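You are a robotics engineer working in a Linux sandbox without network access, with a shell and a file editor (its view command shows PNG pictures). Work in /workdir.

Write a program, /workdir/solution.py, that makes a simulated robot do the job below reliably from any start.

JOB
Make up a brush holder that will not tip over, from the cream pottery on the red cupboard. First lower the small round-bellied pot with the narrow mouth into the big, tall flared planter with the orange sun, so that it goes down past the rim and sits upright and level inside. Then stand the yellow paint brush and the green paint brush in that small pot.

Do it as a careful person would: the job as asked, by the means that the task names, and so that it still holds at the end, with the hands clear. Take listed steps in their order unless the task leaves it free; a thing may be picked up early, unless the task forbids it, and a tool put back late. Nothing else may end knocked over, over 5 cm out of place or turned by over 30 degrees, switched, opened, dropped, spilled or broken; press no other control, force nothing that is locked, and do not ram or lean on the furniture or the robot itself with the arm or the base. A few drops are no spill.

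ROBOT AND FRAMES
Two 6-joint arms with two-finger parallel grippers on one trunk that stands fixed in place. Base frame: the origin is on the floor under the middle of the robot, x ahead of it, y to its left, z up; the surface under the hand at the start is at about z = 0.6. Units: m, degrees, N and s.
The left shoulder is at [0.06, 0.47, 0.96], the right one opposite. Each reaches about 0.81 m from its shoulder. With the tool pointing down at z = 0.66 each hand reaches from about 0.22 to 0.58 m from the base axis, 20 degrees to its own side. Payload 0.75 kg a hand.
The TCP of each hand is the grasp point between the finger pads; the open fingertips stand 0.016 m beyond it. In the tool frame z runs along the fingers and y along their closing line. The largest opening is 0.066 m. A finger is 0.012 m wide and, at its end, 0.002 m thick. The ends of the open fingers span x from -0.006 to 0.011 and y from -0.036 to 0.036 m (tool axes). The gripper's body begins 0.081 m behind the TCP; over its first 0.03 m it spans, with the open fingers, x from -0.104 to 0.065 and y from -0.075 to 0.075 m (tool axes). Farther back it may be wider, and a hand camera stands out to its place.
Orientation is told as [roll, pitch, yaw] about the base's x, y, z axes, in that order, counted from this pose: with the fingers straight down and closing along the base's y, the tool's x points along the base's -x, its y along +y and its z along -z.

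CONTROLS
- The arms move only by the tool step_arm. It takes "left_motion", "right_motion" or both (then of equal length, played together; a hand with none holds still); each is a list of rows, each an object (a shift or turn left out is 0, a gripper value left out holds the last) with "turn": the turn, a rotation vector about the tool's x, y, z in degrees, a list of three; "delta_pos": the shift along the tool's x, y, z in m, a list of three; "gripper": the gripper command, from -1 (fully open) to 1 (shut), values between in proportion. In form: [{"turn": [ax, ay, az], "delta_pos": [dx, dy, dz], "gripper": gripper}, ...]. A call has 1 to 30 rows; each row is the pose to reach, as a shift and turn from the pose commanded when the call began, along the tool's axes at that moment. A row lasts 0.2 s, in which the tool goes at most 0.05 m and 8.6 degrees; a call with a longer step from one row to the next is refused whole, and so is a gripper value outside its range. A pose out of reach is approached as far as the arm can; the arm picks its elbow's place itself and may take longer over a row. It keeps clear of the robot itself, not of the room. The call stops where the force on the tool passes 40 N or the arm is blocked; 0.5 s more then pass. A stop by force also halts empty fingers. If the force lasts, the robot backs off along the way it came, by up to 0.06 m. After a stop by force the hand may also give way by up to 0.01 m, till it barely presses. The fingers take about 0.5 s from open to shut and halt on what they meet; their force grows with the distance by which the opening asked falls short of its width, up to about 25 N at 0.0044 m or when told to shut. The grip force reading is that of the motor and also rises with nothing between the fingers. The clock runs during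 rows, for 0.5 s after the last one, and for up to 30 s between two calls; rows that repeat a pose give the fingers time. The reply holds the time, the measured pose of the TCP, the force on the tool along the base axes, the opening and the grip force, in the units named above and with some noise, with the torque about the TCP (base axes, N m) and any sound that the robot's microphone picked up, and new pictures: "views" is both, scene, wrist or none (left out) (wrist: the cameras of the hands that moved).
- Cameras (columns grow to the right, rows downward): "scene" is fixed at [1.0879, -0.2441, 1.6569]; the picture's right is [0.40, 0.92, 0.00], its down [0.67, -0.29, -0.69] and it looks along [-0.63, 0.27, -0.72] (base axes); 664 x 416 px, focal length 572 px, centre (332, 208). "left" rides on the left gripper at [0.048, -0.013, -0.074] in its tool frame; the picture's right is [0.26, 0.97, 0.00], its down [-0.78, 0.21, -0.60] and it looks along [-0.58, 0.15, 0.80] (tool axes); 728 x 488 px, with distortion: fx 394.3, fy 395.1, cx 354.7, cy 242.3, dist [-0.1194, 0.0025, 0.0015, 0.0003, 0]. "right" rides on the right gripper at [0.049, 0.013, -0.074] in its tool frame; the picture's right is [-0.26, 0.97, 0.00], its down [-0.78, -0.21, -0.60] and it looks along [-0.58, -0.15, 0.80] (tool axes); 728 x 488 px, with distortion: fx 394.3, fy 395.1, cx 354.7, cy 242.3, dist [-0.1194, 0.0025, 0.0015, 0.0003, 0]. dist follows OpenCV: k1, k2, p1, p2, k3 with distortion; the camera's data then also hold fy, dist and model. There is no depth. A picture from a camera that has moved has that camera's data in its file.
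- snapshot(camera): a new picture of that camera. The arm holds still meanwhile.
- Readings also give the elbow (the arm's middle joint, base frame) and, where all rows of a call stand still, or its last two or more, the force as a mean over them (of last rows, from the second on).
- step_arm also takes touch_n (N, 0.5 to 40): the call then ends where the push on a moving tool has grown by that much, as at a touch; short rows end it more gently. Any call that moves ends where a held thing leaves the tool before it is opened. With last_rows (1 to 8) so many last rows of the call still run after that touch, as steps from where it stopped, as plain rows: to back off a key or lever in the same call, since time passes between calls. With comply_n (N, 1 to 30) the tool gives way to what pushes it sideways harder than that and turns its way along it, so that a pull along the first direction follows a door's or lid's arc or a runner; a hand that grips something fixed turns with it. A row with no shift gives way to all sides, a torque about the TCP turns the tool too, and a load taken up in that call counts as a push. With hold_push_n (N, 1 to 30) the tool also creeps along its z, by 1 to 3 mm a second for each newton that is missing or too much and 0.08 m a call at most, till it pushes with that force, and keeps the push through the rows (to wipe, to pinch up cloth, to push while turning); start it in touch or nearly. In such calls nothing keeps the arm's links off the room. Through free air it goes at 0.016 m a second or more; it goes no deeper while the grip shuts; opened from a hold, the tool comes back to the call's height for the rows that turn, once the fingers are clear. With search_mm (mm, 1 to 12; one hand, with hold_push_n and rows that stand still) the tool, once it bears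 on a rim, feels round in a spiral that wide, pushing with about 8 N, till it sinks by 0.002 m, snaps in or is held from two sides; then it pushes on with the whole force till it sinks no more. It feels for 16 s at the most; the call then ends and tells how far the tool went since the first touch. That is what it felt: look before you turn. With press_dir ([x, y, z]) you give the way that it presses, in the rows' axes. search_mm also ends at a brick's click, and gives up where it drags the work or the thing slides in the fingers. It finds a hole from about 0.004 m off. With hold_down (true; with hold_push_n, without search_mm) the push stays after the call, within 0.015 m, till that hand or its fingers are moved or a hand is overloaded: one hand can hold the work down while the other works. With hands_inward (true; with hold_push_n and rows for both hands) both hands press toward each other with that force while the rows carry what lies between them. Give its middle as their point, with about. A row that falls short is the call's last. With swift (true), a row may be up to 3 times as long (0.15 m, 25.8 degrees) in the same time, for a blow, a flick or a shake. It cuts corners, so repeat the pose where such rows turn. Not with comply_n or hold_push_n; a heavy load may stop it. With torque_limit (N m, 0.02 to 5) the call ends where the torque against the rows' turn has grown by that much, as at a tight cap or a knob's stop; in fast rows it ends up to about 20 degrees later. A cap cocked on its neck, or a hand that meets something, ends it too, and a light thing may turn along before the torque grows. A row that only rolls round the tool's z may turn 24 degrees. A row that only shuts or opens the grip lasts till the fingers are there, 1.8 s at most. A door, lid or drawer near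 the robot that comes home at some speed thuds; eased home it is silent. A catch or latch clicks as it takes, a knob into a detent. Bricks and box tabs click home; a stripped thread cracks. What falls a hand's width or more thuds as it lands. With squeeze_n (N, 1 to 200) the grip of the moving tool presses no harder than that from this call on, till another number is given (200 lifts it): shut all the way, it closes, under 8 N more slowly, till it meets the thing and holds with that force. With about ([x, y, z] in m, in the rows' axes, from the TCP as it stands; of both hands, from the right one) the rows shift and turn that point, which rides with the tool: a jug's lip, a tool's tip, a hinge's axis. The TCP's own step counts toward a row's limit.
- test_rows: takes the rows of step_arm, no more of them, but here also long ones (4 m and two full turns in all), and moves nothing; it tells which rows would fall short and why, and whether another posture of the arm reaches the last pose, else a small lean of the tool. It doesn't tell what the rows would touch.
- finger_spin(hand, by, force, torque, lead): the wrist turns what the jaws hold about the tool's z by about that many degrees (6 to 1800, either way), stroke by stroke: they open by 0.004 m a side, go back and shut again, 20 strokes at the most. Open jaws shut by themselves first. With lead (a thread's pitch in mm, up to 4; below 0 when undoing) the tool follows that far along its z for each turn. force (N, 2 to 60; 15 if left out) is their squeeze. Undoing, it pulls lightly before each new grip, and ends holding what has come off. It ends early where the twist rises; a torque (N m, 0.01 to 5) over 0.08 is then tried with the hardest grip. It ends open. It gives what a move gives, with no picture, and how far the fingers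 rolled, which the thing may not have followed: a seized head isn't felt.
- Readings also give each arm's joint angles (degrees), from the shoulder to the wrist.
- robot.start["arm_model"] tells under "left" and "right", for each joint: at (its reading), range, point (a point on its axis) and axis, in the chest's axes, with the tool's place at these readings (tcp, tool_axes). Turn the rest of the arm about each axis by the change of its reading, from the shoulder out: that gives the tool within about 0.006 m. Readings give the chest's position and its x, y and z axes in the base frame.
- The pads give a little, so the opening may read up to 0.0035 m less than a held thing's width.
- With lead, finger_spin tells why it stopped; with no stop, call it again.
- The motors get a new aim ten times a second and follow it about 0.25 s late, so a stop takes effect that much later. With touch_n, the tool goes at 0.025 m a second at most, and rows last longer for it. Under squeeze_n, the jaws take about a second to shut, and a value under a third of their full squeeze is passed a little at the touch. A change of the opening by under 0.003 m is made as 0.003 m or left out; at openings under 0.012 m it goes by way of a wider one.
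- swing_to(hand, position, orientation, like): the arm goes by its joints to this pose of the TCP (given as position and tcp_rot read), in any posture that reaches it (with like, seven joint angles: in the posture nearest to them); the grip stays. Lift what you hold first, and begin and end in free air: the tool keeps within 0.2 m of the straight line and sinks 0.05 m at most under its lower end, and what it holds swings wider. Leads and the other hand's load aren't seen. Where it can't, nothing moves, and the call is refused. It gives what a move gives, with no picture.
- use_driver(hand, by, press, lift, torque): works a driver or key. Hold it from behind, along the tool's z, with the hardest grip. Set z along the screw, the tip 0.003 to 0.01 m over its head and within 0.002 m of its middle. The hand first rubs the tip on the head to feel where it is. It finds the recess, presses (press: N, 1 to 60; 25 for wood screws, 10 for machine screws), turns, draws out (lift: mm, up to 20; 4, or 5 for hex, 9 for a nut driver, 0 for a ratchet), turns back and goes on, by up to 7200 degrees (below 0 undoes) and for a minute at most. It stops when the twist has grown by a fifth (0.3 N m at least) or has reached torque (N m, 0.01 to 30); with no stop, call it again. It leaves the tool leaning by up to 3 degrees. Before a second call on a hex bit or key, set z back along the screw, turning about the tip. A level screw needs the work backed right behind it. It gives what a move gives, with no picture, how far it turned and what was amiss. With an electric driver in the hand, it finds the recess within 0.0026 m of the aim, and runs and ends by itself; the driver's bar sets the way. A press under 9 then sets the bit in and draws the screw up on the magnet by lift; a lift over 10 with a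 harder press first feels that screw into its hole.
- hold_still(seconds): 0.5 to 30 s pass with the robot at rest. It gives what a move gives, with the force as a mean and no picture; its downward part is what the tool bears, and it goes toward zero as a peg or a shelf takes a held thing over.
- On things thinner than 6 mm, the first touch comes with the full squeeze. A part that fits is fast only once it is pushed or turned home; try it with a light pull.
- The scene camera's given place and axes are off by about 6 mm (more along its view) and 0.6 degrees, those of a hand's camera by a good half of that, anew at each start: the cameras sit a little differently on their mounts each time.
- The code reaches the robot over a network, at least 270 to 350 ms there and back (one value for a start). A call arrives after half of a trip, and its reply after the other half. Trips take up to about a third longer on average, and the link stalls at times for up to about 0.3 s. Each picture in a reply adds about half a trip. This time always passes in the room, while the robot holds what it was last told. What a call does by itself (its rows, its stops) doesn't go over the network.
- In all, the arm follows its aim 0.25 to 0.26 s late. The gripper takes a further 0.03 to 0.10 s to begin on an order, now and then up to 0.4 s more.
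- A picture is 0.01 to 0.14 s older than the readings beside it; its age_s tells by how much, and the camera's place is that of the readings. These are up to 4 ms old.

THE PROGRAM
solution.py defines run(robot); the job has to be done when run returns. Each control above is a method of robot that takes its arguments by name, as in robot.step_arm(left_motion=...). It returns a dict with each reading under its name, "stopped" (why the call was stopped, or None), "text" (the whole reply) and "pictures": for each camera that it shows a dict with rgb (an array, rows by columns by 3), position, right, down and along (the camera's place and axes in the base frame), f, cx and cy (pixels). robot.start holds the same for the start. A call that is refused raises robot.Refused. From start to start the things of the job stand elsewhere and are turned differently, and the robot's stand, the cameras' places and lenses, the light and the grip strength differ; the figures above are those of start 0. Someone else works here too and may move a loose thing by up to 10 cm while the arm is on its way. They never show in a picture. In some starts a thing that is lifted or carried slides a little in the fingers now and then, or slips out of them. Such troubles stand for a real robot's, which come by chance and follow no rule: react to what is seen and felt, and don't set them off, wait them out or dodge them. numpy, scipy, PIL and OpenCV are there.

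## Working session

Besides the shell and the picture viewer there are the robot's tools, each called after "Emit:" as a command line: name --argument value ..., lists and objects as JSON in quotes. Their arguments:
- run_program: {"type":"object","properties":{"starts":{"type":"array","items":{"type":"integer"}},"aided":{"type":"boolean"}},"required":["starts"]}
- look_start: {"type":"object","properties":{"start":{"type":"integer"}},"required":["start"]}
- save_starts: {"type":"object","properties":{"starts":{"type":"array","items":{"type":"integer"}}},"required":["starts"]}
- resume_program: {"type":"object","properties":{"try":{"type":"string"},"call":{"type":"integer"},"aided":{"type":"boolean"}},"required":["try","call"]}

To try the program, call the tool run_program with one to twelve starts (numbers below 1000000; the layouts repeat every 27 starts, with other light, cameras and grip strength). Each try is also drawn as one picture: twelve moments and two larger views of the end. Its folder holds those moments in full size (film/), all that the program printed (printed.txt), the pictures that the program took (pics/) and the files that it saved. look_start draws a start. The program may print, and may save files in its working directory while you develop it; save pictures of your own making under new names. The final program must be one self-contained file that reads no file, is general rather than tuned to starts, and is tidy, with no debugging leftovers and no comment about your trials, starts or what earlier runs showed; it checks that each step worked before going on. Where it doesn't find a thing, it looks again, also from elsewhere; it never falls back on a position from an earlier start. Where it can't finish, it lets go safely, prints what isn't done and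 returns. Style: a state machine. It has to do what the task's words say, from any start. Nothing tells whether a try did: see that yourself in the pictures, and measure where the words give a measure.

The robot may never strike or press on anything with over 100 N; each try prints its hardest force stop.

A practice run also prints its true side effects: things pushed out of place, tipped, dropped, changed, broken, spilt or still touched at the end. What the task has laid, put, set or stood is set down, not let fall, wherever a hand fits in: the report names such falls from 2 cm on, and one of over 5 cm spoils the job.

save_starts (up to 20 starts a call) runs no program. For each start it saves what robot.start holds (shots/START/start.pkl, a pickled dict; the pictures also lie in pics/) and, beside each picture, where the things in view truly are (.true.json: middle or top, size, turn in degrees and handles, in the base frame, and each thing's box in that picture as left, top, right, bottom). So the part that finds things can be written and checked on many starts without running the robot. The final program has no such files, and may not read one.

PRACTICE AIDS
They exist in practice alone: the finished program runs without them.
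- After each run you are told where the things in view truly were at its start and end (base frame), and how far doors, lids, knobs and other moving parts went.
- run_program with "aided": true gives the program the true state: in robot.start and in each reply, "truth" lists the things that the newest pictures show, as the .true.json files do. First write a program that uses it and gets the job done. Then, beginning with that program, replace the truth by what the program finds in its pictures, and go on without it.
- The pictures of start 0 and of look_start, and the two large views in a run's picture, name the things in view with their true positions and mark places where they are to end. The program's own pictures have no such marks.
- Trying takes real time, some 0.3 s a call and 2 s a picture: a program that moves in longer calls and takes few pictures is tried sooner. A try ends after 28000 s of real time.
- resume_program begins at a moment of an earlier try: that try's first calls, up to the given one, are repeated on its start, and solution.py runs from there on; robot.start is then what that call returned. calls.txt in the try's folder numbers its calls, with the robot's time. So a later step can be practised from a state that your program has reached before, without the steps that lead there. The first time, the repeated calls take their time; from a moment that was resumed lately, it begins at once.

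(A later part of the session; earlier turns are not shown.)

```bash
cd /workdir && cat src/a_kin.py src/b_view.py src/c_things.py
```

```text
"""Builds a brush holder: the small pot goes into the planter, then both brushes into the pot.

The cameras are tied to the arms by a Kalman filter that matches outlines of the known shapes.
A sampling planner picks hand, grip and path, and a state machine runs the job.
"""
from collections import namedtuple

import cv2
import numpy as np
from scipy.sparse.csgraph import dijkstra
from scipy.spatial.transform import Rotation

# ---------------------------------------------------------------- geometry and kinematics

HANDS = ("left", "right")
UP = np.array([0.0, 0.0, 1.0])
DOWN_POSE = np.diag([-1.0, 1.0, -1.0])
DEG = np.pi / 180

SHOULDER = {"left": np.array([0.06, 0.47, 0.96]), "right": np.array([0.06, -0.47, 0.96])}
UPPER, UPPER_BEND, FORE, HAND = 0.30585, 11.227 * DEG, 0.30, 0.1998
FLANGE = np.array([[0.0, 0, 1], [0, 1, 0], [-1, 0, 0]])
FULL_OPEN = 0.066


def other_hand(hand):
    return HANDS[hand == "left"]


def unit(v):
    v = np.asarray(v, float)
    return v / (length(v)[..., None] + 1e-12)


def length(v):
    return np.sqrt(np.sum(np.square(v), -1))


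def rot(vec):
    vec = np.asarray(vec, float)
    return Rotation.from_rotvec(vec.reshape(-1, 3)).as_matrix().reshape(vec.shape + (3,))


def rotvec(R):
    return Rotation.from_matrix(R.reshape(-1, 3, 3)).as_rotvec().reshape(R.shape[:-1])


def axis_rot(axis, angle):
    """Rotation matrices about a coordinate axis for an array of angles."""
    angle = np.asarray(angle, float)
    c, s = np.cos(angle), np.sin(angle)
    i, j = (axis + 1) % 3, (axis + 2) % 3
    R = np.zeros(angle.shape + (3, 3))
    R[..., axis, axis] = 1
    R[..., i, i], R[..., j, j], R[..., i, j], R[..., j, i] = c, c, -s, s
    return R


def heading(angle):
    angle = np.asarray(angle, float)
    return np.stack([np.cos(angle), np.sin(angle), np.zeros_like(angle)], -1)


def grid(*axes):
    """All combinations of the given values, one flat array for each axis."""
    return [a.ravel() for a in np.meshgrid(*axes, indexing="ij")]


class Pose:
    """A rigid pose, or an array of them that broadcasts like any numpy array."""

    def __init__(self, p, R):
        p, R = np.asarray(p, float), np.asarray(R, float)
        self.shape = np.broadcast_shapes(p.shape[:-1], R.shape[:-2])
        self.p, self.R = np.broadcast_to(p, self.shape + (3,)), np.broadcast_to(R, self.shape + (3, 3))

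    def __getitem__(self, index):
        return Pose(self.p[index], self.R[index])

    def __matmul__(self, other):
        return Pose(self.p + (self.R @ other.p[..., None])[..., 0], self.R @ other.R)

    def inv(self):
        Rt = np.swapaxes(self.R, -1, -2)
        return Pose(-(Rt @ self.p[..., None])[..., 0], Rt)

    def apply(self, points):
        return self.p[..., None, :] + points @ np.swapaxes(self.R, -1, -2)

    def shifted(self, offset):
        return Pose(self.p + offset, self.R)

    def toward(self, other, share):
        share = np.asarray(share, float)[..., None]
        return Pose(self.p + share * (other.p - self.p), rot(share * rotvec(other.R @ self.inv().R)) @ self.R)

    @property
    def axis(self):
        return self.R[..., 2]


def forward(hand, q):
    """Elbow, wrist and tool pose for joint vectors of any leading shape."""
    q = np.asarray(q, float)
    Rz = axis_rot(2, q[..., 0])
    elbow = SHOULDER[hand] + UPPER * (Rz @ axis_rot(1, q[..., 1] + UPPER_BEND))[..., 2]
    Rf = Rz @ axis_rot(1, q[..., 1] + q[..., 2])
    wrist = elbow + FORE * Rf[..., 0]
    R = Rf @ axis_rot(0, q[..., 3]) @ axis_rot(1, q[..., 4]) @ axis_rot(0, q[..., 5]) @ FLANGE
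    return elbow, wrist, Pose(wrist + HAND * R[..., 2], R)


def tool_at(hand, q):
    return forward(hand, q)[2]


def inverse(hand, pose):
    """Elbow-up, wrist-down joint vectors for tool poses; NaN where a pose is out of reach."""
    w = pose.p - HAND * pose.axis - SHOULDER[hand]
    q0 = np.arctan2(w[..., 1], w[..., 0])
    r = np.hypot(w[..., 0], w[..., 1])
    d = np.hypot(r, w[..., 2])
    with np.errstate(invalid="ignore"):
        a = np.arccos((UPPER ** 2 + d ** 2 - FORE ** 2) / (2 * UPPER * d))
        b = np.arccos((FORE ** 2 + d ** 2 - UPPER ** 2) / (2 * FORE * d))
    rise = np.arctan2(w[..., 2], r)
    q1 = np.pi / 2 - rise - a - UPPER_BEND
    q2 = b - rise - q1
    M = np.swapaxes(axis_rot(2, q0) @ axis_rot(1, q1 + q2), -1, -2) @ pose.R @ FLANGE.T
    q4 = np.arccos(np.clip(M[..., 0, 0], -1, 1))
    q3 = np.arctan2(M[..., 1, 0], -M[..., 2, 0])
    q5 = np.arctan2(M[..., 0, 1], M[..., 0, 2])
    return np.stack([q0, q1, q2, q3, q4, q5], -1)


Reading = namedtuple("Reading", "q pose width angles")


def read_arm(hand, reply):
    R = Rotation.from_euler("xyz", reply[hand + "_tcp_rot"], degrees=True).as_matrix() @ DOWN_POSE
    a, s = reply[hand + "_joint angles"], -1 if hand == "left" else 1
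    q = np.radians([s * a[0], a[1], a[3] - 90, s * a[4], a[5], s * a[6]])
    return Reading(q, Pose(reply[hand + "_position"], R), reply[hand + "_grip_width"], a)


# ---------------------------------------------------------------- pictures

def sample(image, u, outside=0.0):
    """Bilinear lookup of an image at pixel positions of any shape."""
    h, w = image.shape
    x, y = np.nan_to_num(u[..., 0], nan=-9), np.nan_to_num(u[..., 1], nan=-9)
    inside = (x >= 0) & (y >= 0) & (x < w - 1) & (y < h - 1)
    x, y = np.where(inside, x, 0), np.where(inside, y, 0)
    i, j = y.astype(int), x.astype(int)
    a, b, flat, k = y - i, x - j, image.ravel(), i * w + j
    value = (1 - a) * ((1 - b) * flat[k] + b * flat[k + 1]) + a * ((1 - b) * flat[k + w] + b * flat[k + w + 1])
    return np.where(inside, value, outside)


def ramp(value, low, high):
    return np.clip((value - low) / (high - low), 0, 1)


class View:
    """One picture with its camera data, the arms' readings and its colour maps."""

    def __init__(self, camera, picture, readings):
        self.camera, self.readings = camera, dict(readings)
        u, _, v = np.linalg.svd(np.stack([picture["right"], picture["down"], picture["along"]], 1))
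        self.given = Pose(picture["position"], u @ v)
        self.f = np.array([picture["f"], picture.get("fy", picture["f"])])
        self.centre = np.array([picture["cx"], picture["cy"]]) - 0.5
        self.dist = picture.get("dist", np.zeros(5))
        self.size = np.array(picture["rgb"].shape[1::-1])
        R, G, B = cv2.split(cv2.GaussianBlur(picture["rgb"].astype("f4"), (0, 0), 0.7))
        peak = np.maximum(np.maximum(R, G), B)
        paint, greenness = np.clip((G - B) / (peak + 12), 0, 1), ramp(G / (R + 1), 1.0, 1.2)
        vivid = paint / 2 + np.log1p(np.maximum(G - B, 0) / 8) / 6
        red = (R > 28) & (R > 1.8 * G) & (R > 1.6 * B) & (G - B < 0.12 * R)
        self.maps = {
            "light": G,
            "shade": np.sqrt(peak),
            "dark": peak < 32,
            "red": red,
            "ground": red | (G > 70) & (paint < 0.08),
            "cream": (G > 35) & (G > 0.28 * R) & (G - B > 0.03 * G) & (G < 1.15 * R),
            "blue": (B > 30) & (B > 1.6 * R) & (B > G),
            "paint": paint,
            "vivid": vivid,
            "yellow": vivid * (1 - greenness),
            "green": vivid * greenness,
        }
        self.maps = {name: image.astype("f4") for name, image in self.maps.items()}

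    def at(self, name, u, blur=0, outside=0.0):
        if blur and (name, blur) not in self.maps:
            self.maps[name, blur] = cv2.GaussianBlur(self.maps[name], (0, 0), blur)
        return sample(self.maps[(name, blur) if blur else name], u, outside)

    def pixels(self, points):
        """Pixel positions of points in the camera's frame."""
        x = points[..., :2] / np.maximum(points[..., 2:], 1e-3)
        r2 = np.minimum((x * x).sum(-1, keepdims=True), 2.4)
        k, a, b = self.dist, x[..., :1], x[..., 1:]
        skew = np.concatenate([2 * k[2] * a * b + k[3] * (r2 + 2 * a * a),
                               k[2] * (r2 + 2 * b * b) + 2 * k[3] * a * b], -1)
        return (x * (1 + k[0] * r2 + k[1] * r2 * r2) + np.where(r2 < 2.4, skew, 0)) * self.f + self.centre

    def shows(self, u, border=3):
        return np.all((u > border) & (u < self.size - 1 - border), -1)

    def across(self, u, normal, blur=0):
        """A lookup of the maps at so many pixels, or units of the blur, along the normals."""
        return lambda name, by: self.at(name, u + np.multiply(by, blur or 1)[..., None] * normal, blur)


def best_step(score, steps, reach):
    """Where each row of scores peaks within its reach, and whether the peak counts."""
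    score = np.where(np.abs(steps) <= reach[:, None] + 0.5, score, 0)
    weighted = score * (1 - 0.4 * np.square(steps / (reach[:, None] + 0.5)))
    rows, j = np.arange(len(score)), np.clip(weighted.argmax(1), 1, len(steps) - 2)
    before, peak, after = score[rows, j - 1], score[rows, j], score[rows, j + 1]
    fine = np.clip(0.5 * (before - after) / np.minimum(before - 2 * peak + after, -1e-6), -1, 1)
    offset = steps[j] + fine * (steps[1] - steps[0])
    return offset, (peak > 0.3) & (np.abs(offset) < reach)


# ---------------------------------------------------------------- the things and how they look

TOP = 0.6                          # height of the cupboard's top
TOP_DEPTH = 0.40
SHELF_Z = (0.995, 1.021)           # the shelf begins above the top's back edge
WALL_GAP = 0.145                   # from the back edge to the wall
BEAM_FRONT, BEAM_Z, BEAM_SIDE = 0.183, (0.775, 0.833), 0.595
WALL, FLOOR = 0.005, 0.007         # thickness of the pottery

# A feature is a set of points on a thing, each with the direction in which the picture is searched.
# `bend` tells how they move with the thing's shape terms. `respond` scores positions shifted by so
# many pixels, and `rough` does the same in a blurred picture, in units of the blur.
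Feature = namedtuple("Feature", "points bend normal respond rough")


class Thing:
    """Something with a pose in the base frame or, while it is held, in a hand's frame."""

    def __init__(self, name):
        self.name = name
        self.pose = None
        self.hand = None               # the hand that holds it
        self.inside = None             # the vessel that it stands in

    @property
    def known(self):
        return self.pose is not None

    @property
    def on_top(self):
        return self.hand is None and self.inside is None


class Vessel(Thing):
    """Hand-made pottery: a body of revolution with a few harmonics of unknown phase on it."""

    LEVELS = np.array([0, .05, .12, .22, .35, .5, .65, .8, .92, .98, 1])
    AROUND = np.arange(48) * 2 * np.pi / 48

    def __init__(self, name, height, radii, foot_waves, lip_waves, rim_waves):
        super().__init__(name)
        self.height, self.radii = height / 1000, np.array(radii) / 1000
        self.zs, self.radius, self.mouth = self.LEVELS * self.height, self.radii.max(), self.radii[-1] - WALL
        t = np.r_[self.LEVELS, 1][:, None, None]
        radii, out = np.r_[self.radii, self.mouth][:, None, None], heading(self.AROUND)
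        self.rings = radii * out + t * self.height * UP
        swell = ((1 - t) * self.harmonics(foot_waves) + t * self.harmonics(lip_waves)) / 100
        self.bends = (radii * out)[..., None] * swell[:, :, None] \
            + UP[:, None] * (t * t * self.harmonics(rim_waves) / 1000)[:, :, None]
        self.gaps = self.gap_table()

    def harmonics(self, waves):
        columns = []
        for k, (a, b) in enumerate(np.reshape(waves, (4, 2)), 1):
            c, s = np.cos(k * self.AROUND), np.sin(k * self.AROUND)
            columns += [a * c + b * s, a * s - b * c]
        return np.stack(columns, -1)

    def gap_table(self):
        """Distance to the wall by radius (columns) and height (rows), in millimetre steps."""
        z = np.arange(0.002, self.height - 0.001, 0.001)
        wall = np.c_[np.interp(z, self.zs, self.radii) - WALL / 2, z]
        floor = np.c_[np.arange(0, self.radii[0], 0.001), np.full(len(np.arange(0, self.radii[0], 0.001)), FLOOR / 2)]
        free = np.ones((300, 200), "u1")
        for r, h in np.vstack([wall, floor]):
            free[int(round(1000 * h)) + 80, int(round(1000 * r))] = 0
        return cv2.distanceTransform(free, cv2.DIST_L2, cv2.DIST_MASK_PRECISE) / 1000 - 0.0035

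    def gap(self, local):
        """Distance of points in the vessel's frame from its wall."""
        r, z = 1000 * np.hypot(local[..., 0], local[..., 1]), 1000 * local[..., 2] + 80
        return self.gaps[np.clip(z + 0.5, 0, 299).astype(int), np.minimum(r + 0.5, 199).astype(int)]

    def spheres(self):
        ring = heading(np.arange(12) * np.pi / 6)
        levels = np.arange(0.012, self.height, 0.02)
        centres = [(np.interp(z, self.zs, self.radii) - 0.011) * ring + z * UP for z in levels]
        return np.vstack(centres), np.full(12 * len(levels), 0.012)

    def hides(self, local, eye, margin):
        """Whether the wall lies between the eye and points, all in the vessel's frame."""
        rise = eye[2] - local[:, 2:]
        t = (self.zs - local[:, 2:]) / np.where(np.abs(rise) < 1e-6, 1e-6, rise)
        r = length(local[:, None, :2] + t[..., None] * (eye[:2] - local[:, None, :2]))
        inside = (local[:, 2] < self.height) & (length(local[:, :2]) < np.interp(local[:, 2], self.zs, self.radii))
        crosses = (t > 0) & (t < 1) & (r < self.radii + margin)
        through_mouth = crosses[:, -1] & (r[:, -1] < self.mouth - margin) & (local[:, 2] > 0)
        return np.where(inside, ~through_mouth, crosses.any(1))

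    def outline(self, view, seen, waves, spacing=5):
        """Points along the silhouette, their shape terms and outward directions in the picture."""
        mesh, bends = self.rings[:-1].reshape(-1, 3), self.bends[:-1].reshape(-1, 3, 8)
        points = seen.apply(mesh + bends @ waves)
        flat = points[:, :2] / np.maximum(points[:, 2:], 0.01)
        a = cv2.convexHull(flat.astype("f4"), returnPoints=False)[:, 0]
        b = np.roll(a, -1)
        sides = length(flat[b] - flat[a]) * view.f[0]
        run = np.r_[0, np.cumsum(sides)]
        count = int(np.clip(run[-1] / spacing, 24, 140))
        t = (np.arange(count) + 0.5) / count * run[-1]
        i = np.searchsorted(run, t) - 1
        f = ((t - run[i]) / sides[i])[:, None]
        local = mesh[a[i]] * (1 - f) + mesh[b[i]] * f
        bend = bends[a[i]] * (1 - f[..., None]) + bends[b[i]] * f[..., None]
        return local, bend, ring_normals(view.pixels(seen.apply(local + bend @ waves)))

    def features(self, view, seen, waves):
        def silhouette(at, _):
            behind = at("red", 3.5) * at("red", 5) if self.hand is None else 1 - at("dark", 3.5)
            return (at("light", -1) - at("light", 1)) * at("cream", -2.5) * behind / 40

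        def lip(at, _):
            bright, dim = at("light", 1.2), at("light", -1.2)
            return 5 * (bright - dim) / (bright + 10) * (1 - at("dark", -3)) * (1 - at("red", -3)) * (1 - at("red", 2))

        found = [Feature(*self.outline(view, seen, waves), silhouette, lambda at, _: at("cream", -1.5) * at("red", 1.5))]
        if self.name == "pot":
            ring, bend = self.rings[-1], self.bends[-1]
            found.append(Feature(ring, bend, ring_normals(view.pixels(seen.apply(ring + bend @ waves))), lip, rough_lip))
        return found[self.inside is not None:]

    def probes(self, view, seen, waves):
        """Points that must show the vessel's colour, a little inside its silhouette."""
        local, bend, _ = self.outline(view, seen, waves, spacing=12)
        inset = 0.003 + 2 * seen.p[2] / view.f[0]
        local = local + bend @ waves
        return local + inset * unit(UP * self.height / 2 - local)

    def colour(self, view, u):
        return np.maximum(view.at("cream", u), view.at("blue", u) if self.name == "cup" else 0)


def rough_lip(at, _):
    """The mouth is darker and warmer in colour than the rim around it."""
    bright, dim = at("light", 1.2), at("light", -1.2)
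    contrast = 2 * (bright - dim) / (bright + 10) + 4 * (at("paint", -1.2) - at("paint", 1.2))
    return np.clip(contrast, -1, 1.5) * at("cream", -1.5)


def ring_normals(u):
    step = np.roll(u, -1, 0) - np.roll(u, 1, 0)
    normal = unit(np.c_[step[:, 1], -step[:, 0]])
    return normal if ((u - u.mean(0)) * normal).sum() > 0 else -normal


class Brush(Thing):
    """A paint brush; its z axis runs from the handle's end to the bristles."""

    LENGTH, HANDLE, FERRULE, RADIUS = 0.18, 0.129, 0.155, 0.004
    STATIONS = np.linspace(0.008, 0.122, 16)

    def thickness(self, s):
        return np.interp(s, [0, 0.10, self.HANDLE], [0.0023, 0.0042, 0.0038])

    def spheres(self):
        return np.linspace(0.003, self.LENGTH - 0.003, 16)[:, None] * UP, np.full(16, self.RADIUS)

    def gap(self, local):
        along = local[..., 2] - np.clip(local[..., 2], 0, self.LENGTH)
        return np.sqrt(local[..., 0] ** 2 + local[..., 1] ** 2 + along ** 2) - self.RADIUS

    def features(self, view, seen, waves):
        tint = "paint" if self.on_top else self.name

        def across(at, scale):
            half = self.thickness(self.STATIONS)[:, None] * scale
            core = np.mean([at(tint, k * half) for k in np.linspace(-1, 1, 7)], 0)
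            return 3 * (core - np.maximum(at(tint, -1.3 * half - 2), at(tint, 1.3 * half + 2)))

        def ends(at, scale):
            beyond = np.maximum(at("dark", 2 + 0.002 * scale), at("dark", 2 + 0.005 * scale))
            fall = at(tint, -1.5) - at(tint, 1.5)
            return 3 * fall * ramp(at(tint, -1.5) - 1.5 * at(tint, 3 + 0.004 * scale), 0, 0.1) * (1 - beyond)

        def rough_handle(at, scale):
            aside = 2 + 0.006 * scale
            return 2 * (at(self.name, 0) - (at(self.name, -aside) + at(self.name, aside)) / 2) / np.minimum(0.003 * scale, 1)

        def rough_ends(at, _):
            return 6 * (at(self.name, -1.5) - at(self.name, 1.5))

        def tangents(points):
            return unit(view.pixels(seen.apply(points + 0.001 * UP)) - view.pixels(seen.apply(points)))

        line, tips = self.STATIONS[:, None] * UP, np.array([0, self.HANDLE])[:, None] * UP
        return [Feature(line, None, tangents(line)[:, ::-1] * [1, -1], across, rough_handle),
                Feature(tips, None, tangents(tips) * [[-1], [1]], ends, rough_ends)]

    def probes(self, view, seen, waves):
        return np.r_[self.STATIONS, np.linspace(0.138, 0.162, 5)][:, None] * UP

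    def colour(self, view, u):
        return ramp(view.at("paint", u), 0.2, 0.35)


class Fingers(Thing):
    """A hand's own fingers, whose edges tell how its camera sits on the mount."""

    CORNERS = np.array([[13.7, 15.6, -14], [7.6, 0.4, 18], [-2.1, 0, 16.8], [-12.9, 2.9, -14]]) / 1000
    SIDES = (np.linspace(0.35, 0.95, 10), np.linspace(0.25, 0.75, 5), np.linspace(0.08, 0.95, 12))

    def __init__(self, hand):
        super().__init__(hand + " fingers")
        self.hand, self.pose = hand, Pose(np.zeros(3), np.eye(3))

    def corners(self, view, side):
        return (self.CORNERS + [0, view.readings[self.hand].width / 2, 0]) * [1, side, 1]

    def blot_out(self, view, seen):
        """Marks the fingers in their own camera's picture, where they may mirror the red top."""
        for side in (-1, 1):
            u = view.pixels(seen.apply(self.corners(view, side)))
            u[[0, 3]] += 8 * (u[[0, 3]] - u[[1, 2]])
            for name in ("red", "ground"):
                cv2.fillPoly(view.maps[name], [np.round(u).astype("i4")], 0)

    def features(self, view, seen, waves):
        def edge(at, _):
            return np.minimum((at("shade", 1.5) - at("shade", -1.5)) / 3, 1.5) * (at("shade", -2) < 8)

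        def rough(at, _):
            return np.clip(at("shade", 1.5) - at("shade", -1.5), -2, 3) / 3

        points, normals = [], []
        for side in (-1, 1):
            corners = self.corners(view, side)
            for a, b, t in zip(corners, corners[1:], self.SIDES):
                points.append(a + t[:, None] * (b - a))
                along = unit(view.pixels(seen.apply(points[-1] + 0.01 * (b - a))) - view.pixels(seen.apply(points[-1])))
                normals.append(along[:, ::-1] * [-side, side])
        return [Feature(np.vstack(points), None, np.vstack(normals), edge, rough)]


def make_things():
    things = [
        Vessel("pot", 79.6, [30.1, 33.7, 38.3, 42.6, 45.9, 47.3, 47.2, 45.1, 41.9, 39.8, 39.0],
               [-2.8, -2.2, 1.6, 0.5, -0.6, 1.9, -0.9, 0.3], [-2.2, -0.2, -0.3, 2.8, 2.2, 0.8, -0.2, 0.1],
               [-0.6, -0.2, -0.6, 0.5, -1.4, 1.4, 0.2, -0.2]),
        Vessel("planter", 109.6, [50.0, 50.9, 53.0, 54.9, 57.5, 60.4, 63.3, 66.2, 68.5, 69.6, 71.1],
               [1.2, 0.2, 0.0, -0.4, 0.5, 0.2, 0.1, 0.1], [-0.7, 0.6, 3.0, 0.0, -0.9, -2.6, -0.8, 0.3],
               [1.4, -0.5, 1.8, -0.2, -3.0, -2.0, 0.4, -0.2]),
        Vessel("bowl", 67.9, [33.6, 37.1, 41.6, 46.6, 52.5, 57.9, 61.4, 63.6, 64.9, 65.0, 65.1],
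               [-2.8, 3.0, -2.3, 0.9, -0.4, 1.4, 1.5, 0.3], [-3.2, -0.6, 2.1, 2.9, 2.1, 0.2, -0.6, 0.1],
               [0.1, 0.3, -0.7, 0.2, -1.5, -1.3, 0.4, 0.0]),
        Vessel("cup", 65.7, [31.9, 32.1, 32.7, 33.9, 35.3, 37.1, 38.8, 40.6, 41.9, 43.2, 43.4],
               [-3.9, -0.1, 2.1, -1.0, -0.9, 0.0, 0.1, -0.3], [-5.4, 0.6, 2.3, -3.3, 1.4, 1.1, -2.1, -0.6],
               [-1.2, 0.2, -1.6, -0.5, -1.6, 0.2, 1.2, 0.3]),
        Brush("yellow"), Brush("green")]
    return {thing.name: thing for thing in things}
```

```bash
cd /workdir && cat src/d_world.py src/e_find.py
```

```text
# ---------------------------------------------------------------- the estimate of the world

def top_points(step, z=TOP):
    """A grid over all of the level that the top can take up, as rows by columns by 3."""
    x, y = np.meshgrid(np.arange(0.05, 0.85, step), np.arange(-0.8, 0.8, step), indexing="ij")
    return np.stack([x, y, np.full_like(x, z)], -1)


CELLS = top_points(0.01)
DRIFT = np.r_[[0.0013] * 3, [0.3 * DEG] * 3]   # part of a tool's error that changes with the posture


class World:
    """Kalman filter over the errors of the cameras and arms and over the poses of the things."""

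    def __init__(self):
        self.things = make_things()
        self.fingers = {hand: Fingers(hand) for hand in HANDS}
        self.readings, self.mounts = {}, {}
        self.back = None               # the top's back edge: its normal and its distance
        self.back_seen = None          # the picture that showed it, and two sight lines to it
        self.bare = np.zeros(CELLS.shape[:2], bool)
        self.random = np.random.default_rng(0)
        spreads = {"scene": np.r_[0.003, 0.003, 0.010, [0.4 * DEG] * 3]}
        for hand in HANDS:
            spreads[hand, "joints"] = np.array([1, 0.7, 1, 1.5, 2.5, 4]) * DEG
            spreads[hand, "mount"] = np.r_[0.0025, 0.0025, 0.005, [0.3 * DEG] * 3]
            spreads[hand, "offset"] = np.full(3, 0.002)
            spreads[hand, "drift"] = DRIFT
        for name in self.things:
            spreads[name] = np.zeros(6)
            spreads[name, "waves"] = np.full(8 if isinstance(self.things[name], Vessel) else 0, 0.7)
        ends = np.cumsum([len(s) for s in spreads.values()])
        self.at = {key: slice(end - len(s), end) for (key, s), end in zip(spreads.items(), ends)}
        self.P = np.diag(np.concatenate(list(spreads.values())) ** 2)
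        self.x = np.zeros(len(self.P))
        self.x[self.at["scene"]][2] = 0.006

    # poses for the estimate, or for a batch of states X

    def error(self, key, X=None):
        e = (self.x if X is None else X)[..., self.at[key]]
        return Pose(e[..., :3], rot(e[..., 3:]))

    def tool(self, hand, reading=None, X=None):
        """Where the tool truly is when the motors give this reading."""
        X, reading = self.x if X is None else X, reading or self.readings[hand]
        bent = tool_at(hand, reading.q + X[..., self.at[hand, "joints"]])
        pose = bent @ tool_at(hand, reading.q).inv() @ reading.pose
        drift = self.error((hand, "drift"), X)
        return Pose(pose.p + drift.p, drift.R @ pose.R) @ Pose(X[..., self.at[hand, "offset"]], np.eye(3))

    def joints(self, hand):
        return inverse(hand, self.tool(hand))

    def motor_joints(self, hand, q):
        """What the motors have to read for the arm to stand at the true joint vectors q."""
        pose = tool_at(hand, q) @ Pose(-self.x[self.at[hand, "offset"]], np.eye(3))
        drift = self.error((hand, "drift"))
        exact = inverse(hand, Pose(pose.p - drift.p, drift.R.T @ pose.R))
        return np.where(np.abs(exact - q).max(-1, keepdims=True) < 0.3, exact, q) - self.x[self.at[hand, "joints"]]

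    def camera(self, view, X=None):
        if view.camera == "scene":
            return view.given @ self.error("scene", X)
        reading = view.readings[view.camera]
        mount = self.mounts.setdefault(view.camera, reading.pose.inv() @ view.given)
        return self.tool(view.camera, reading, X) @ mount @ self.error((view.camera, "mount"), X)

    def local(self, thing, X=None):
        """A thing's pose in the frame of what carries it."""
        if thing.name not in self.at:
            return thing.pose
        e = self.error(thing.name, X)
        return Pose(thing.pose.p + e.p, e.R @ thing.pose.R)

    def where(self, thing, view=None, X=None):
        if thing.hand is None:
            return self.local(thing, X)
        return self.tool(thing.hand, view and view.readings[thing.hand], X) @ self.local(thing, X)

    def waves(self, thing, X=None):
        return (self.x if X is None else X)[..., self.at.get((thing.name, "waves"), slice(0))]

    def is_bare(self, points):
        """Whether some picture has shown the bare top under these points."""
        i, j = (np.round((points[..., k] - CELLS[0, 0, k]) / 0.01).astype(int) for k in (0, 1))
        return self.bare[np.clip(i, 0, len(self.bare) - 1), np.clip(j, 0, self.bare.shape[1] - 1)]

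    def vessels(self):
        return [t for t in self.things.values() if t.known and isinstance(t, Vessel)]

    # changes of the world

    def reset(self, key, covariance):
        block = self.at[key]
        self.x[block], self.P[block], self.P[:, block] = 0, 0, 0
        self.P[block, block] = covariance

    def put(self, thing, pose, shift, turn, hand=None, inside=None, pivot=None):
        """Sets a thing's pose with fresh spreads of position and of rotation about a pivot."""
        thing.pose, thing.hand, thing.inside = pose, hand, inside
        self.reset(thing.name, 0)
        self.loosen(thing, shift, turn, pivot)

    def loosen(self, thing, shift, turn=(0, 0, 0), pivot=None):
        """Widens the spread of a pose; `shift` and `turn` are spreads by axis or rows of directions."""
        shift, turn = (np.diag(a) if np.ndim(a) == 1 else np.array(a) for a in (shift, turn))
        arm = np.zeros(3) if pivot is None else self.local(thing).p - pivot
        modes = np.block([[shift, 0 * shift], [np.cross(turn, arm), turn]])
        self.P[self.at[thing.name], self.at[thing.name]] += modes.T @ modes

    def put_on_top(self, thing, pose, spread):
        if isinstance(thing, Vessel):
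            self.forget(thing)
            self.put(thing, Pose(np.r_[pose.p[:2], TOP], np.eye(3)), [spread, spread, 0], [0, 0, 0])
        else:
            middle = pose.p + pose.axis * Brush.LENGTH / 2
            pose = lying(middle, np.arctan2(pose.axis[1], pose.axis[0]))
            self.put(thing, pose, [spread, spread, 0.0003], [0, 0, 10 * spread], pivot=np.r_[middle[:2], pose.p[2]])

    def put_inside(self, thing, pose, vessel):
        """Sets the pose of the pot in the planter, or of a brush in the pot."""
        if isinstance(thing, Vessel):
            self.put(thing, pose, [0.003] * 3, np.array([4, 4, 2]) * DEG, None, vessel, pose.p + 0.04 * pose.axis)
        else:
            self.put(thing, pose, [0.004, 0.004, 0.001], np.full(3, 3 * DEG), None, vessel, pose.p + 0.08 * pose.axis)

    def allow_slide(self, thing):
        """Widens the spread of a held thing's pose by what it can slide and swivel between the pads."""
        if isinstance(thing, Vessel):
            self.loosen(thing, [0.0025, 0.0005, 0.0025], np.array([4, 5, 2]) * DEG, np.zeros(3))
        else:
            shifts = [0.005 * self.local(thing).axis, [0, 0.0003, 0], [0, 0, 0.001]]
            self.loosen(thing, shifts, np.array([0.5, 3, 0.5]) * DEG, np.zeros(3))

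    def forget(self, thing):
        thing.pose = thing.hand = thing.inside = None
        self.reset((thing.name, "waves"), np.eye(len(self.waves(thing))) / 2)

    def note_reading(self, hand, reading):
        moved = length(reading.q - self.readings[hand].q) if hand in self.readings else 0
        self.readings[hand] = reading
        self.redraw(hand, moved / 0.8)

    def redraw(self, hand, amount):
        """Lets the posture-bound part of a tool's error fade and be renewed."""
        block, keep = self.at[hand, "drift"], np.exp(-amount)
        self.x[block] *= keep
        self.P[block] *= keep
        self.P[:, block] *= keep
        self.P[block, block] += (1 - keep ** 2) * np.diag(DRIFT ** 2)

    # what a picture can show

    def hidden(self, points, eye, view=None, but=None, margin=0.003):
        """Whether the beam, the shelf or a vessel lies between the eye and points in the base frame."""
        def level(z):
            t = (z - points[:, 2]) / (eye[2] - points[:, 2] + 1e-9)
            return points + t[:, None] * (eye - points), (t > 0) & (t < 1)

        covered = np.zeros(len(points), bool)
        for z in BEAM_Z:
            p, between = level(z)
            covered |= between & (p[:, 0] < BEAM_FRONT + margin) & (np.abs(p[:, 1]) < BEAM_SIDE)
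        if self.back:
            p, between = level(SHELF_Z[1])
            covered |= between & (p @ self.back[0] > self.back[1] - 0.01)
        for vessel in self.vessels():
            if vessel is not but:
                into = self.where(vessel, view).inv()
                covered |= vessel.hides(into.apply(points), into.apply(eye[None])[0], margin)
        return covered

    def visible(self, view, thing, points, X=None):
        """Pixel positions of a thing's points, which of them are in plain view, and pixels per metre."""
        camera, points = self.camera(view, X), self.where(thing, view, X).apply(points)
        ahead = camera.inv().apply(points)
        u = view.pixels(ahead)
        ok = view.shows(u) & (ahead[:, 2] > 0.03)
        if not isinstance(thing, Fingers):
            ok &= ~self.hidden(points, camera.p, view, but=thing)
        return u, ok, view.f[0] / np.maximum(ahead[:, 2:], 0.03)

    def evidence(self, view, thing):
        """How many of a thing's probe points show its colour, show the bare top, and could be seen."""
        seen = self.camera(view).inv() @ self.where(thing, view)
        if seen.p[2] < 0.02 and isinstance(thing, Vessel):
            return 0, 0, 0
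        probes = thing.probes(view, seen, self.waves(thing))
        u, ok, _ = self.visible(view, thing, probes)
        colour = thing.colour(view, u)
        counts = colour, ramp(view.at("red", u, 1.2), 0.8, 0.95), 1 - view.at("dark", u) * (1 - colour)
        return tuple(float(c[ok].sum()) / len(probes) for c in counts)

    # the filter's update

    def project(self, view, thing, feature, X):
        points = feature.points
        if feature.bend is not None:
            points = points + np.einsum("nik,...k->...ni", feature.bend, self.waves(thing, X))
        return view.pixels((self.camera(view, X).inv() @ self.where(thing, view, X)).apply(points))

    def gather(self, view, things, x):
        """The features that this state puts in the picture, with their pixels and Jacobians."""
        found, X = [], x + 1e-6 * np.eye(len(x))
        for thing in things:
            seen, waves = self.camera(view, x).inv() @ self.where(thing, view, x), self.waves(thing, x)
            if seen.p[2] < 0.02 and isinstance(thing, Vessel):
                continue
            for feature in thing.features(view, seen, waves):
                points = feature.points if feature.bend is None else feature.points + feature.bend @ waves
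                u, ok, scale = self.visible(view, thing, points, x)
                if ok.any():
                    J = ((self.project(view, thing, feature, X) - u) * feature.normal).sum(-1).T / 1e-6
                    found.append((thing, feature, u, ok, scale, J))
        return found

    def align(self, view, things, root):
        """A first guess by random search, for pictures that may lie many pixels off the estimate."""
        x, modes = self.x, root.T
        for blur in (5, 3, 2):
            found = self.gather(view, things, x)
            if not found:
                break
            X = x + self.random.standard_normal((700, len(modes))) @ modes
            score = np.zeros(len(X))
            for thing, feature, _, ok, scale, _ in found:
                at = view.across(self.project(view, thing, feature, X), feature.normal, blur)
                score += feature.rough(at, scale[:, 0] / blur)[:, ok].sum(1)
            best = X[np.argsort(-score)[:25]]
            x = best[:8].mean(0)
            modes = np.vstack([(best - x) / 6, 0.2 * root.T])
        return x

    def update(self, view, things):
        """Fits the estimate to a picture; returns the share of each thing's features that matched."""
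        values, vectors = np.linalg.eigh(self.P)
        root = vectors * np.sqrt(np.maximum(values, 0))
        x, spread, matched = self.x, root, {}
        doubt = [length(J[ok] @ root) for _, _, _, ok, _, J in self.gather(view, things, x)]
        if not doubt:
            return matched
        if np.percentile(np.concatenate(doubt), 70) > 4:
            x = self.align(view, things, root)
        for span in (14, 9, 6, 4, 3):
            rows = []
            for thing, feature, u, ok, scale, J in self.gather(view, things, x):
                reach = np.minimum(3 + 3 * length(J @ root), np.clip(3 * length(J @ spread), span, 25))
                steps = np.arange(-np.ceil(reach[ok].max()) - 1, reach[ok].max() + 2, 0.5)
                normal = feature.normal[:, None]
                score = feature.respond(view.across(u[:, None] + steps[:, None] * normal, normal), scale)
                offset, good = best_step(score, steps, reach)
                good &= ok
                noise = np.hypot(0.5, (0.0002 if isinstance(thing, Fingers) else 0.0005) * scale[good, 0])
                if len(ok) == 2:
                    noise = 2.5 * noise
                rows.append((thing, ok.sum(), J[good], offset[good], noise, np.maximum(2 * noise, reach[good] / 4)))
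            if not sum(len(row[3]) for row in rows):
                return matched
            J, offset, noise, soft = (np.concatenate([row[k] for row in rows]) for k in range(2, 6))
            shared = np.concatenate([np.full(len(row[3]), max(1, len(row[3]) / 10)) for row in rows])
            A, target, residual = J @ root, offset + J @ (x - self.x), offset
            for k in (2, 1, 1, 1):
                weight = 1 / (shared * noise ** 2 * (1 + (residual / (k * soft)) ** 2) ** 2)
                information = np.eye(len(x)) + A.T @ (A * weight[:, None])
                z = np.linalg.solve(information, A.T @ (weight * target))
                residual = target - A @ z
            x, spread = self.x + root @ z, root @ np.linalg.cholesky(np.linalg.inv(information))
        self.x, self.P = x, spread @ spread.T
        fits = np.split(np.abs(residual) < 2 * noise + 0.5, np.cumsum([len(row[3]) for row in rows]))
        for (thing, count, *_), fit in zip(rows, fits):
            matched[thing.name] = matched.get(thing.name, 0) + np.array([fit.sum(), count])
        return matched


def lying(middle, angle):
    """Poses of a brush that lies on the top, by its middle and the heading of its bristles."""
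    R = axis_rot(2, angle) @ axis_rot(1, np.pi / 2)
    return Pose(middle * [1, 1, 0] + (TOP + Brush.RADIUS) * UP - R[..., 2] * Brush.LENGTH / 2, R)


# ---------------------------------------------------------------- finding things

def within_top(world, points, margin=0.0):
    depth = world.back[1] - points @ world.back[0]
    return (depth > margin) & (depth < TOP_DEPTH - margin)


def find_back(world, view):
    """Two sight lines to the longest straight end of the red on the far side, in the camera's frame."""
    camera = world.camera(view)
    into, best = camera.inv(), (0, None)
    along = np.arange(-0.8, 0.8, 0.01)[:, None]
    for angle in np.arange(-70, 70.1, 1) * DEG:
        normal, offsets = heading(angle), np.arange(0.35, 0.8, 0.004)
        line = offsets[:, None, None] * normal + along * heading(angle + np.pi / 2) + TOP * UP
        u = view.pixels(into.apply(line))
        red, other = view.at("red", u), 1 - np.maximum(view.at("red", u, outside=1), view.at("dark", u))
        score = (red[:-9] * red[3:-6] * (1 - red[6:-3]) * (0.5 + 0.5 * other[9:]) * view.shows(u[9:])).sum(1)
        if score.max() > best[0]:
            best = score.max(), into.apply(line[score.argmax(), [55, 105]] + 0.018 * normal)
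    return best[1] if best[0] >= 15 else None


def back_edge(camera, sights):
    """Normal and distance of the top's back edge; a camera behind it sees the red end at the shelf."""
    rays = sights @ camera.R.T
    a, b = camera.p + rays * (TOP - camera.p[2]) / rays[:, 2:]
    normal = unit(np.cross(b - a, UP))
    behind = max((camera.p - a) @ normal, 0)
    return normal, a @ normal + behind * (SHELF_Z[1] - TOP) / (camera.p[2] - TOP) + 0.005 * (behind > 0)


def vessel_scores(view, into, vessel, spots):
    """How well the vessel's silhouette fits the picture when it stands at each of the spots."""
    ways = heading(np.arange(32) * np.pi / 16)[:, :2]
    ahead = into.apply(spots[:, None] + vessel.rings[:11:2, ::2].reshape(-1, 3))
    u = view.pixels(ahead)
    centre = u.mean(1, keepdims=True)
    support = ((u - centre) @ ways.T).max(1)
    radius = (support[:, None] / np.maximum(ways @ ways.T, 1e-3)).min(2)[..., None]
    slack = 1.2 + 0.003 * view.f[0] / np.maximum(ahead[:, :, 2:].mean(1, keepdims=True), 0.03)
    inner, outer, middle = (centre + r * ways for r in (radius - slack, radius + slack, radius / 2))
    cream, beyond = view.at("cream", inner), view.at("red", outer)
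    warm_in, warm_out = view.at("paint", inner, 1), view.at("paint", outer, 1, outside=1)
    paler = ramp(warm_in - 1.5 * warm_out, 0, 0.05) * (1 - view.at("dark", outer))
    score = cream * np.maximum(beyond, 0.6 * paler) - 0.3 * cream * view.at("cream", outer) * (1 - paler)
    score = (score - 1.5 * view.at("red", inner) - view.at("red", middle)).mean(1)
    blue = view.at("blue", middle).mean(1)
    return score + (ramp(blue, 0.05, 0.25) - 0.8 if vessel.name == "cup" else -2 * blue)


def find_vessels(world, view, wanted):
    """Poses for those of the wanted vessels that the picture shows standing on the top."""
    camera = world.camera(view)
    into, spots = camera.inv(), top_points(0.006).reshape(-1, 3)
    spots = spots[within_top(world, spots, 0.01)]
    spots = spots[into.apply(spots)[:, 2] > 0.1]
    nearby = np.c_[np.transpose(grid(*[np.arange(-4, 5, 2) / 1000] * 2)), np.zeros(25)]
    options = []
    for vessel in wanted:
        body = spots + 0.6 * vessel.height * UP
        u = view.pixels(into.apply(body))
        likely = spots[view.at("blue" if vessel.name == "cup" else "cream", u, 3) > 0.3]
        scores = vessel_scores(view, into, vessel, likely) if len(likely) else np.zeros(0)
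        while len(scores) and scores.max() > 0.1:
            spot = likely[scores.argmax()]
            fine = vessel_scores(view, into, vessel, spot + nearby)
            options.append((fine.max(), vessel, spot + nearby[fine.argmax()]))
            scores[length(likely - spot) < 0.04] = 0
    taken = [(v, world.where(v, view).p) for v in world.vessels()]
    found = {}
    for score, vessel, spot in sorted(options, key=lambda option: -option[0]):
        clear = all(length((spot - p)[:2]) > 0.75 * (vessel.radius + other.radius) for other, p in taken)
        if score > 0.42 and vessel not in found and clear:
            found[vessel] = Pose(spot, np.eye(3))
            taken.append((vessel, spot))
    return found


def find_nested(world, view):
    """The pose of the pot if the picture shows its mouth inside the planter, or None."""
    pot, planter, camera = world.things["pot"], world.things["planter"], world.camera(view)
    into, random, middle = camera.inv(), world.random, 0.042
    centre = world.where(planter).p + (FLOOR + middle) * UP
    if not view.shows(view.pixels(into.apply(centre[None] + 0.04 * UP)), 20)[0] or into.apply(centre[None])[0, 2] < 0.1:
        return None
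    scale = view.f[0] / length(centre - camera.p)
    spread = np.r_[0.004, 0.004, 0.002, 0.3, 0.3, 0]
    guesses = random.standard_normal((3000, 6)) * spread * random.uniform(0.1, 1.5, (3000, 1))
    for blur in np.round(np.maximum(scale * np.array([0.002, 0.0015, 0.001]), 1)):
        poses = Pose(centre + guesses[:, :3], rot(guesses[:, 3:])) @ Pose(-middle * UP, np.eye(3))
        ring = poses.apply(pot.rings[-1, ::2])
        u = view.pixels(into.apply(ring))
        score = rough_lip(view.across(u, unit(u - u.mean(1, keepdims=True)), blur), None)
        order = np.argsort(-score.sum(1))[:60]
        plain = ~world.hidden(ring[order].reshape(-1, 3), camera.p, view, but=pot).reshape(len(order), -1)
        score = (np.minimum(score[order], 0.6) * plain).mean(1) - 0.1 * length(guesses[order, 3:])
        best = poses[order[score.argmax()]]
        guesses = np.repeat(guesses[order[np.argsort(-score)[:10]]], 80, 0)
        guesses += random.standard_normal(guesses.shape) * spread * np.r_[[0.25] * 3, [0.12] * 3]
    return best if score.max() > 0.36 else None


def find_lying(world, view, brush):
    """The pose of a brush that the picture shows lying on the top, or None."""
    camera = world.camera(view)
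    into, points = camera.inv(), top_points(0.002, TOP + Brush.RADIUS)
    ahead = into.apply(points)
    u = view.pixels(ahead)
    paint = view.at("paint", u).astype("f4")
    ridge = cv2.morphologyEx(paint, cv2.MORPH_TOPHAT, np.ones((11, 11), "u1"))
    ground = cv2.blur(view.at("ground", u).astype("f4"), (13, 13))
    mask = (ridge > 0.2) & (paint > 0.3) & (ground > 0.2) & (ahead[..., 2] > 0.03) & within_top(world, points, -0.03)
    count, labels = cv2.connectedComponents(cv2.dilate(mask.astype("u1"), np.ones((3, 3), "u1")))
    s = np.arange(-0.02, 0.2, 0.004)
    handle, head = (s > 0.002) & (s < Brush.HANDLE - 0.002), (s > Brush.HANDLE + 0.002) & (s < Brush.LENGTH - 0.008)
    outside = (s < -0.002) | (s > Brush.LENGTH + 0.002)
    best = 14, None
    for label in range(1, count):
        member = mask & (labels == label)
        part = points[member]
        if len(part) < 12 or (np.mean(view.at("green", u[member]) > 0.25) > 0.1) != (brush.name == "green"):
            continue
        scale = view.f[0] / ahead[member][:, 2].mean()
        if np.percentile(view.at("vivid", u[member]), 80) < min(0.25 + 0.0003 * scale, 0.55):
            continue
        centre = part.mean(0)
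        line = np.linalg.svd(part - centre, full_matrices=False)[2][0]
        for way in (line, -line):
            starts = centre - np.arange(0, Brush.HANDLE, 0.002)[:, None] * way
            trace = starts[:, None] + s[:, None] * way
            on, left, right = (view.pixels(into.apply(trace + k * np.cross(UP, way))) for k in (0, 0.012, -0.012))
            plain = ~world.hidden(trace.reshape(-1, 3), camera.p, view).reshape(trace.shape[:2]) & view.shows(on)
            colour = ramp(view.at("paint", on) - np.maximum(view.at("paint", left), view.at("paint", right)), 0.1, 0.3)
            red = view.at("red", on) * (1 - colour)
            flanked = np.minimum(view.at("red", left), view.at("red", right))
            score = handle * (colour - red) + head * (0.6 * flanked * (1 - red) - 0.3 * red - 1.5 * colour) \
                + outside * (0.3 * red - colour)
            score = (score * plain).sum(1)
            if score.max() > best[0]:
                best = score.max(), lying(starts[score.argmax()] + way * Brush.LENGTH / 2, np.arctan2(way[1], way[0]))
    return best[1]


def standing_scores(world, view, brush, poses, hidden_too=False):
    """How well the picture shows a brush's handle and bristles, and no more of them, in each of these poses."""
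    s = np.r_[np.linspace(0.006, 0.124, 20), -0.02, -0.012, -0.005, 0.135, 0.142, 0.149, 0.16, 0.166, 0.172, 0.186, 0.193]
    handle_weights, bristle_weights = np.repeat([1, -1, -2, 0], [20, 3, 3, 5]), np.repeat([0, 1.5, -2], [26, 3, 2])
    camera, points = world.camera(view), poses.apply(s[:, None] * UP)
    ahead = camera.inv().apply(points)
    u = view.pixels(ahead)
    normal = unit(u[:, 19:20] - u[:, :1])[..., ::-1] * [1, -1]
    at, aside = view.across(u, normal), 2 + 1.7 * brush.thickness(s) * view.f[0] / np.maximum(ahead[..., 2], 0.03)
    core = at(brush.name, 0)
    handle = ramp(core - np.maximum(at(brush.name, aside), at(brush.name, -aside)), 0.015, 0.08) * ramp(core, 0.35, 0.5)
    bristles = ramp(np.minimum(at("shade", aside), at("shade", -aside)) - at("shade", 0), 0.5, 1.5)
    if not hidden_too:
        handle[:, :20] *= ~world.hidden(points[:, :20].reshape(-1, 3), camera.p, view, margin=0).reshape(-1, 20)
    spread_out = np.minimum(length(u[:, 19] - u[:, 0]) / (5 * aside[:, :20].mean(1)), 1)
    return spread_out * (handle @ handle_weights + bristles @ bristle_weights) / 22


def find_standing(world, views, brush):
    """The pose of a brush that pictures show with its foot in the pot and leaning on its rim, or None."""
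    pot = world.things["pot"]
    x, y, toward = grid(*[np.arange(-0.032, 0.033, 0.004)] * 2, np.arange(0, 360, 4) * DEG)
    foot = np.c_[x, y, FLOOR + 0.001 + np.maximum(np.hypot(x, y) - 0.026, 0)]
    axis = unit((pot.mouth - Brush.RADIUS) * heading(toward) + pot.height * UP - foot)
    turn = unit(np.cross(UP, axis)) * np.arccos(axis[:, 2:])
    poses = (world.where(pot) @ Pose(foot, rot(turn)))[np.hypot(x, y) < 0.034]
    scores = sum(standing_scores(world, view, brush, poses, hidden_too=True) for view in views)
    poses = poses[np.argsort(-scores)[:200]]
    scores = np.array([standing_scores(world, view, brush, poses) for view in views])
    best = scores.sum(0).argmax()
    return poses[best] if scores[-1, best] > 0.55 or scores[:, best].sum() > 0.9 else None


def has_gone(world, view, thing):
    """Whether the picture shows the bare top where the thing should be."""
    colour, bare, _ = world.evidence(view, thing)
    return bare > 0.12 and bare > 0.2 * colour


def observe(world, view, beside=()):
    """Takes in a picture: refines what is known, drops what has gone and finds what is missing.

    `beside` holds pictures of the same moment that have been taken in already.
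    """
    things, pot, planter = world.things.values(), world.things["pot"], world.things["planter"]
    if view.camera != "scene":
        fingers = world.fingers[view.camera]
        world.redraw(view.camera, 0.1)
        if view.readings[view.camera].width > 0.02:
            world.update(view, [fingers])
        fingers.blot_out(view, world.camera(view).inv() @ world.where(fingers, view))
    if world.back_seen is None:
        sights = find_back(world, view)
        world.back_seen = None if sights is None else (view, sights)
    if world.back_seen:
        world.back = back_edge(world.camera(world.back_seen[0]), world.back_seen[1])
    before, fresh = (world.x.copy(), world.P.copy()), {}

    def fit():
        world.x, world.P = before[0].copy(), before[1].copy()
        for thing, (pose, vessel) in fresh.items():
            world.forget(thing)
            if vessel:
                world.put_inside(thing, pose, vessel)
            else:
                world.put_on_top(thing, pose, 0.01)
        return world.update(view, [t for t in things if t.known])

    def adopt(poses, vessel=None):
        poses = {thing: (pose, vessel) for thing, pose in poses.items() if pose is not None}
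        fresh.update(poses)
        return fit() if poses else matched

    matched = fit()
    gone = [t for t in things if t.known and t.on_top and has_gone(world, view, t)]
    if gone:
        for thing in things:
            if thing in gone or thing.inside and planter in gone:
                world.forget(thing)
        world.bare[:] = False
        matched = fit()
    if world.back is not None:
        matched = adopt(find_vessels(world, view, [t for t in things if isinstance(t, Vessel) and not t.known]))
        if planter.known and not pot.known:
            matched = adopt({pot: find_nested(world, view)}, planter)
        brushes = [t for t in things if isinstance(t, Brush)]
        if pot.inside and view.camera != "scene":
            matched = adopt({t: find_standing(world, [*beside, view], t) for t in brushes if not t.known}, pot)
        matched = adopt({t: find_lying(world, view, t) for t in brushes if not t.known})
    ahead = world.camera(view).inv().apply(CELLS)
    if view.camera == "scene" or sum(m[0] for m in matched.values()) > 40:
        world.bare |= (view.at("red", view.pixels(ahead), 2) > 0.95) & (ahead[..., 2] > 0.05)
    return matched
```

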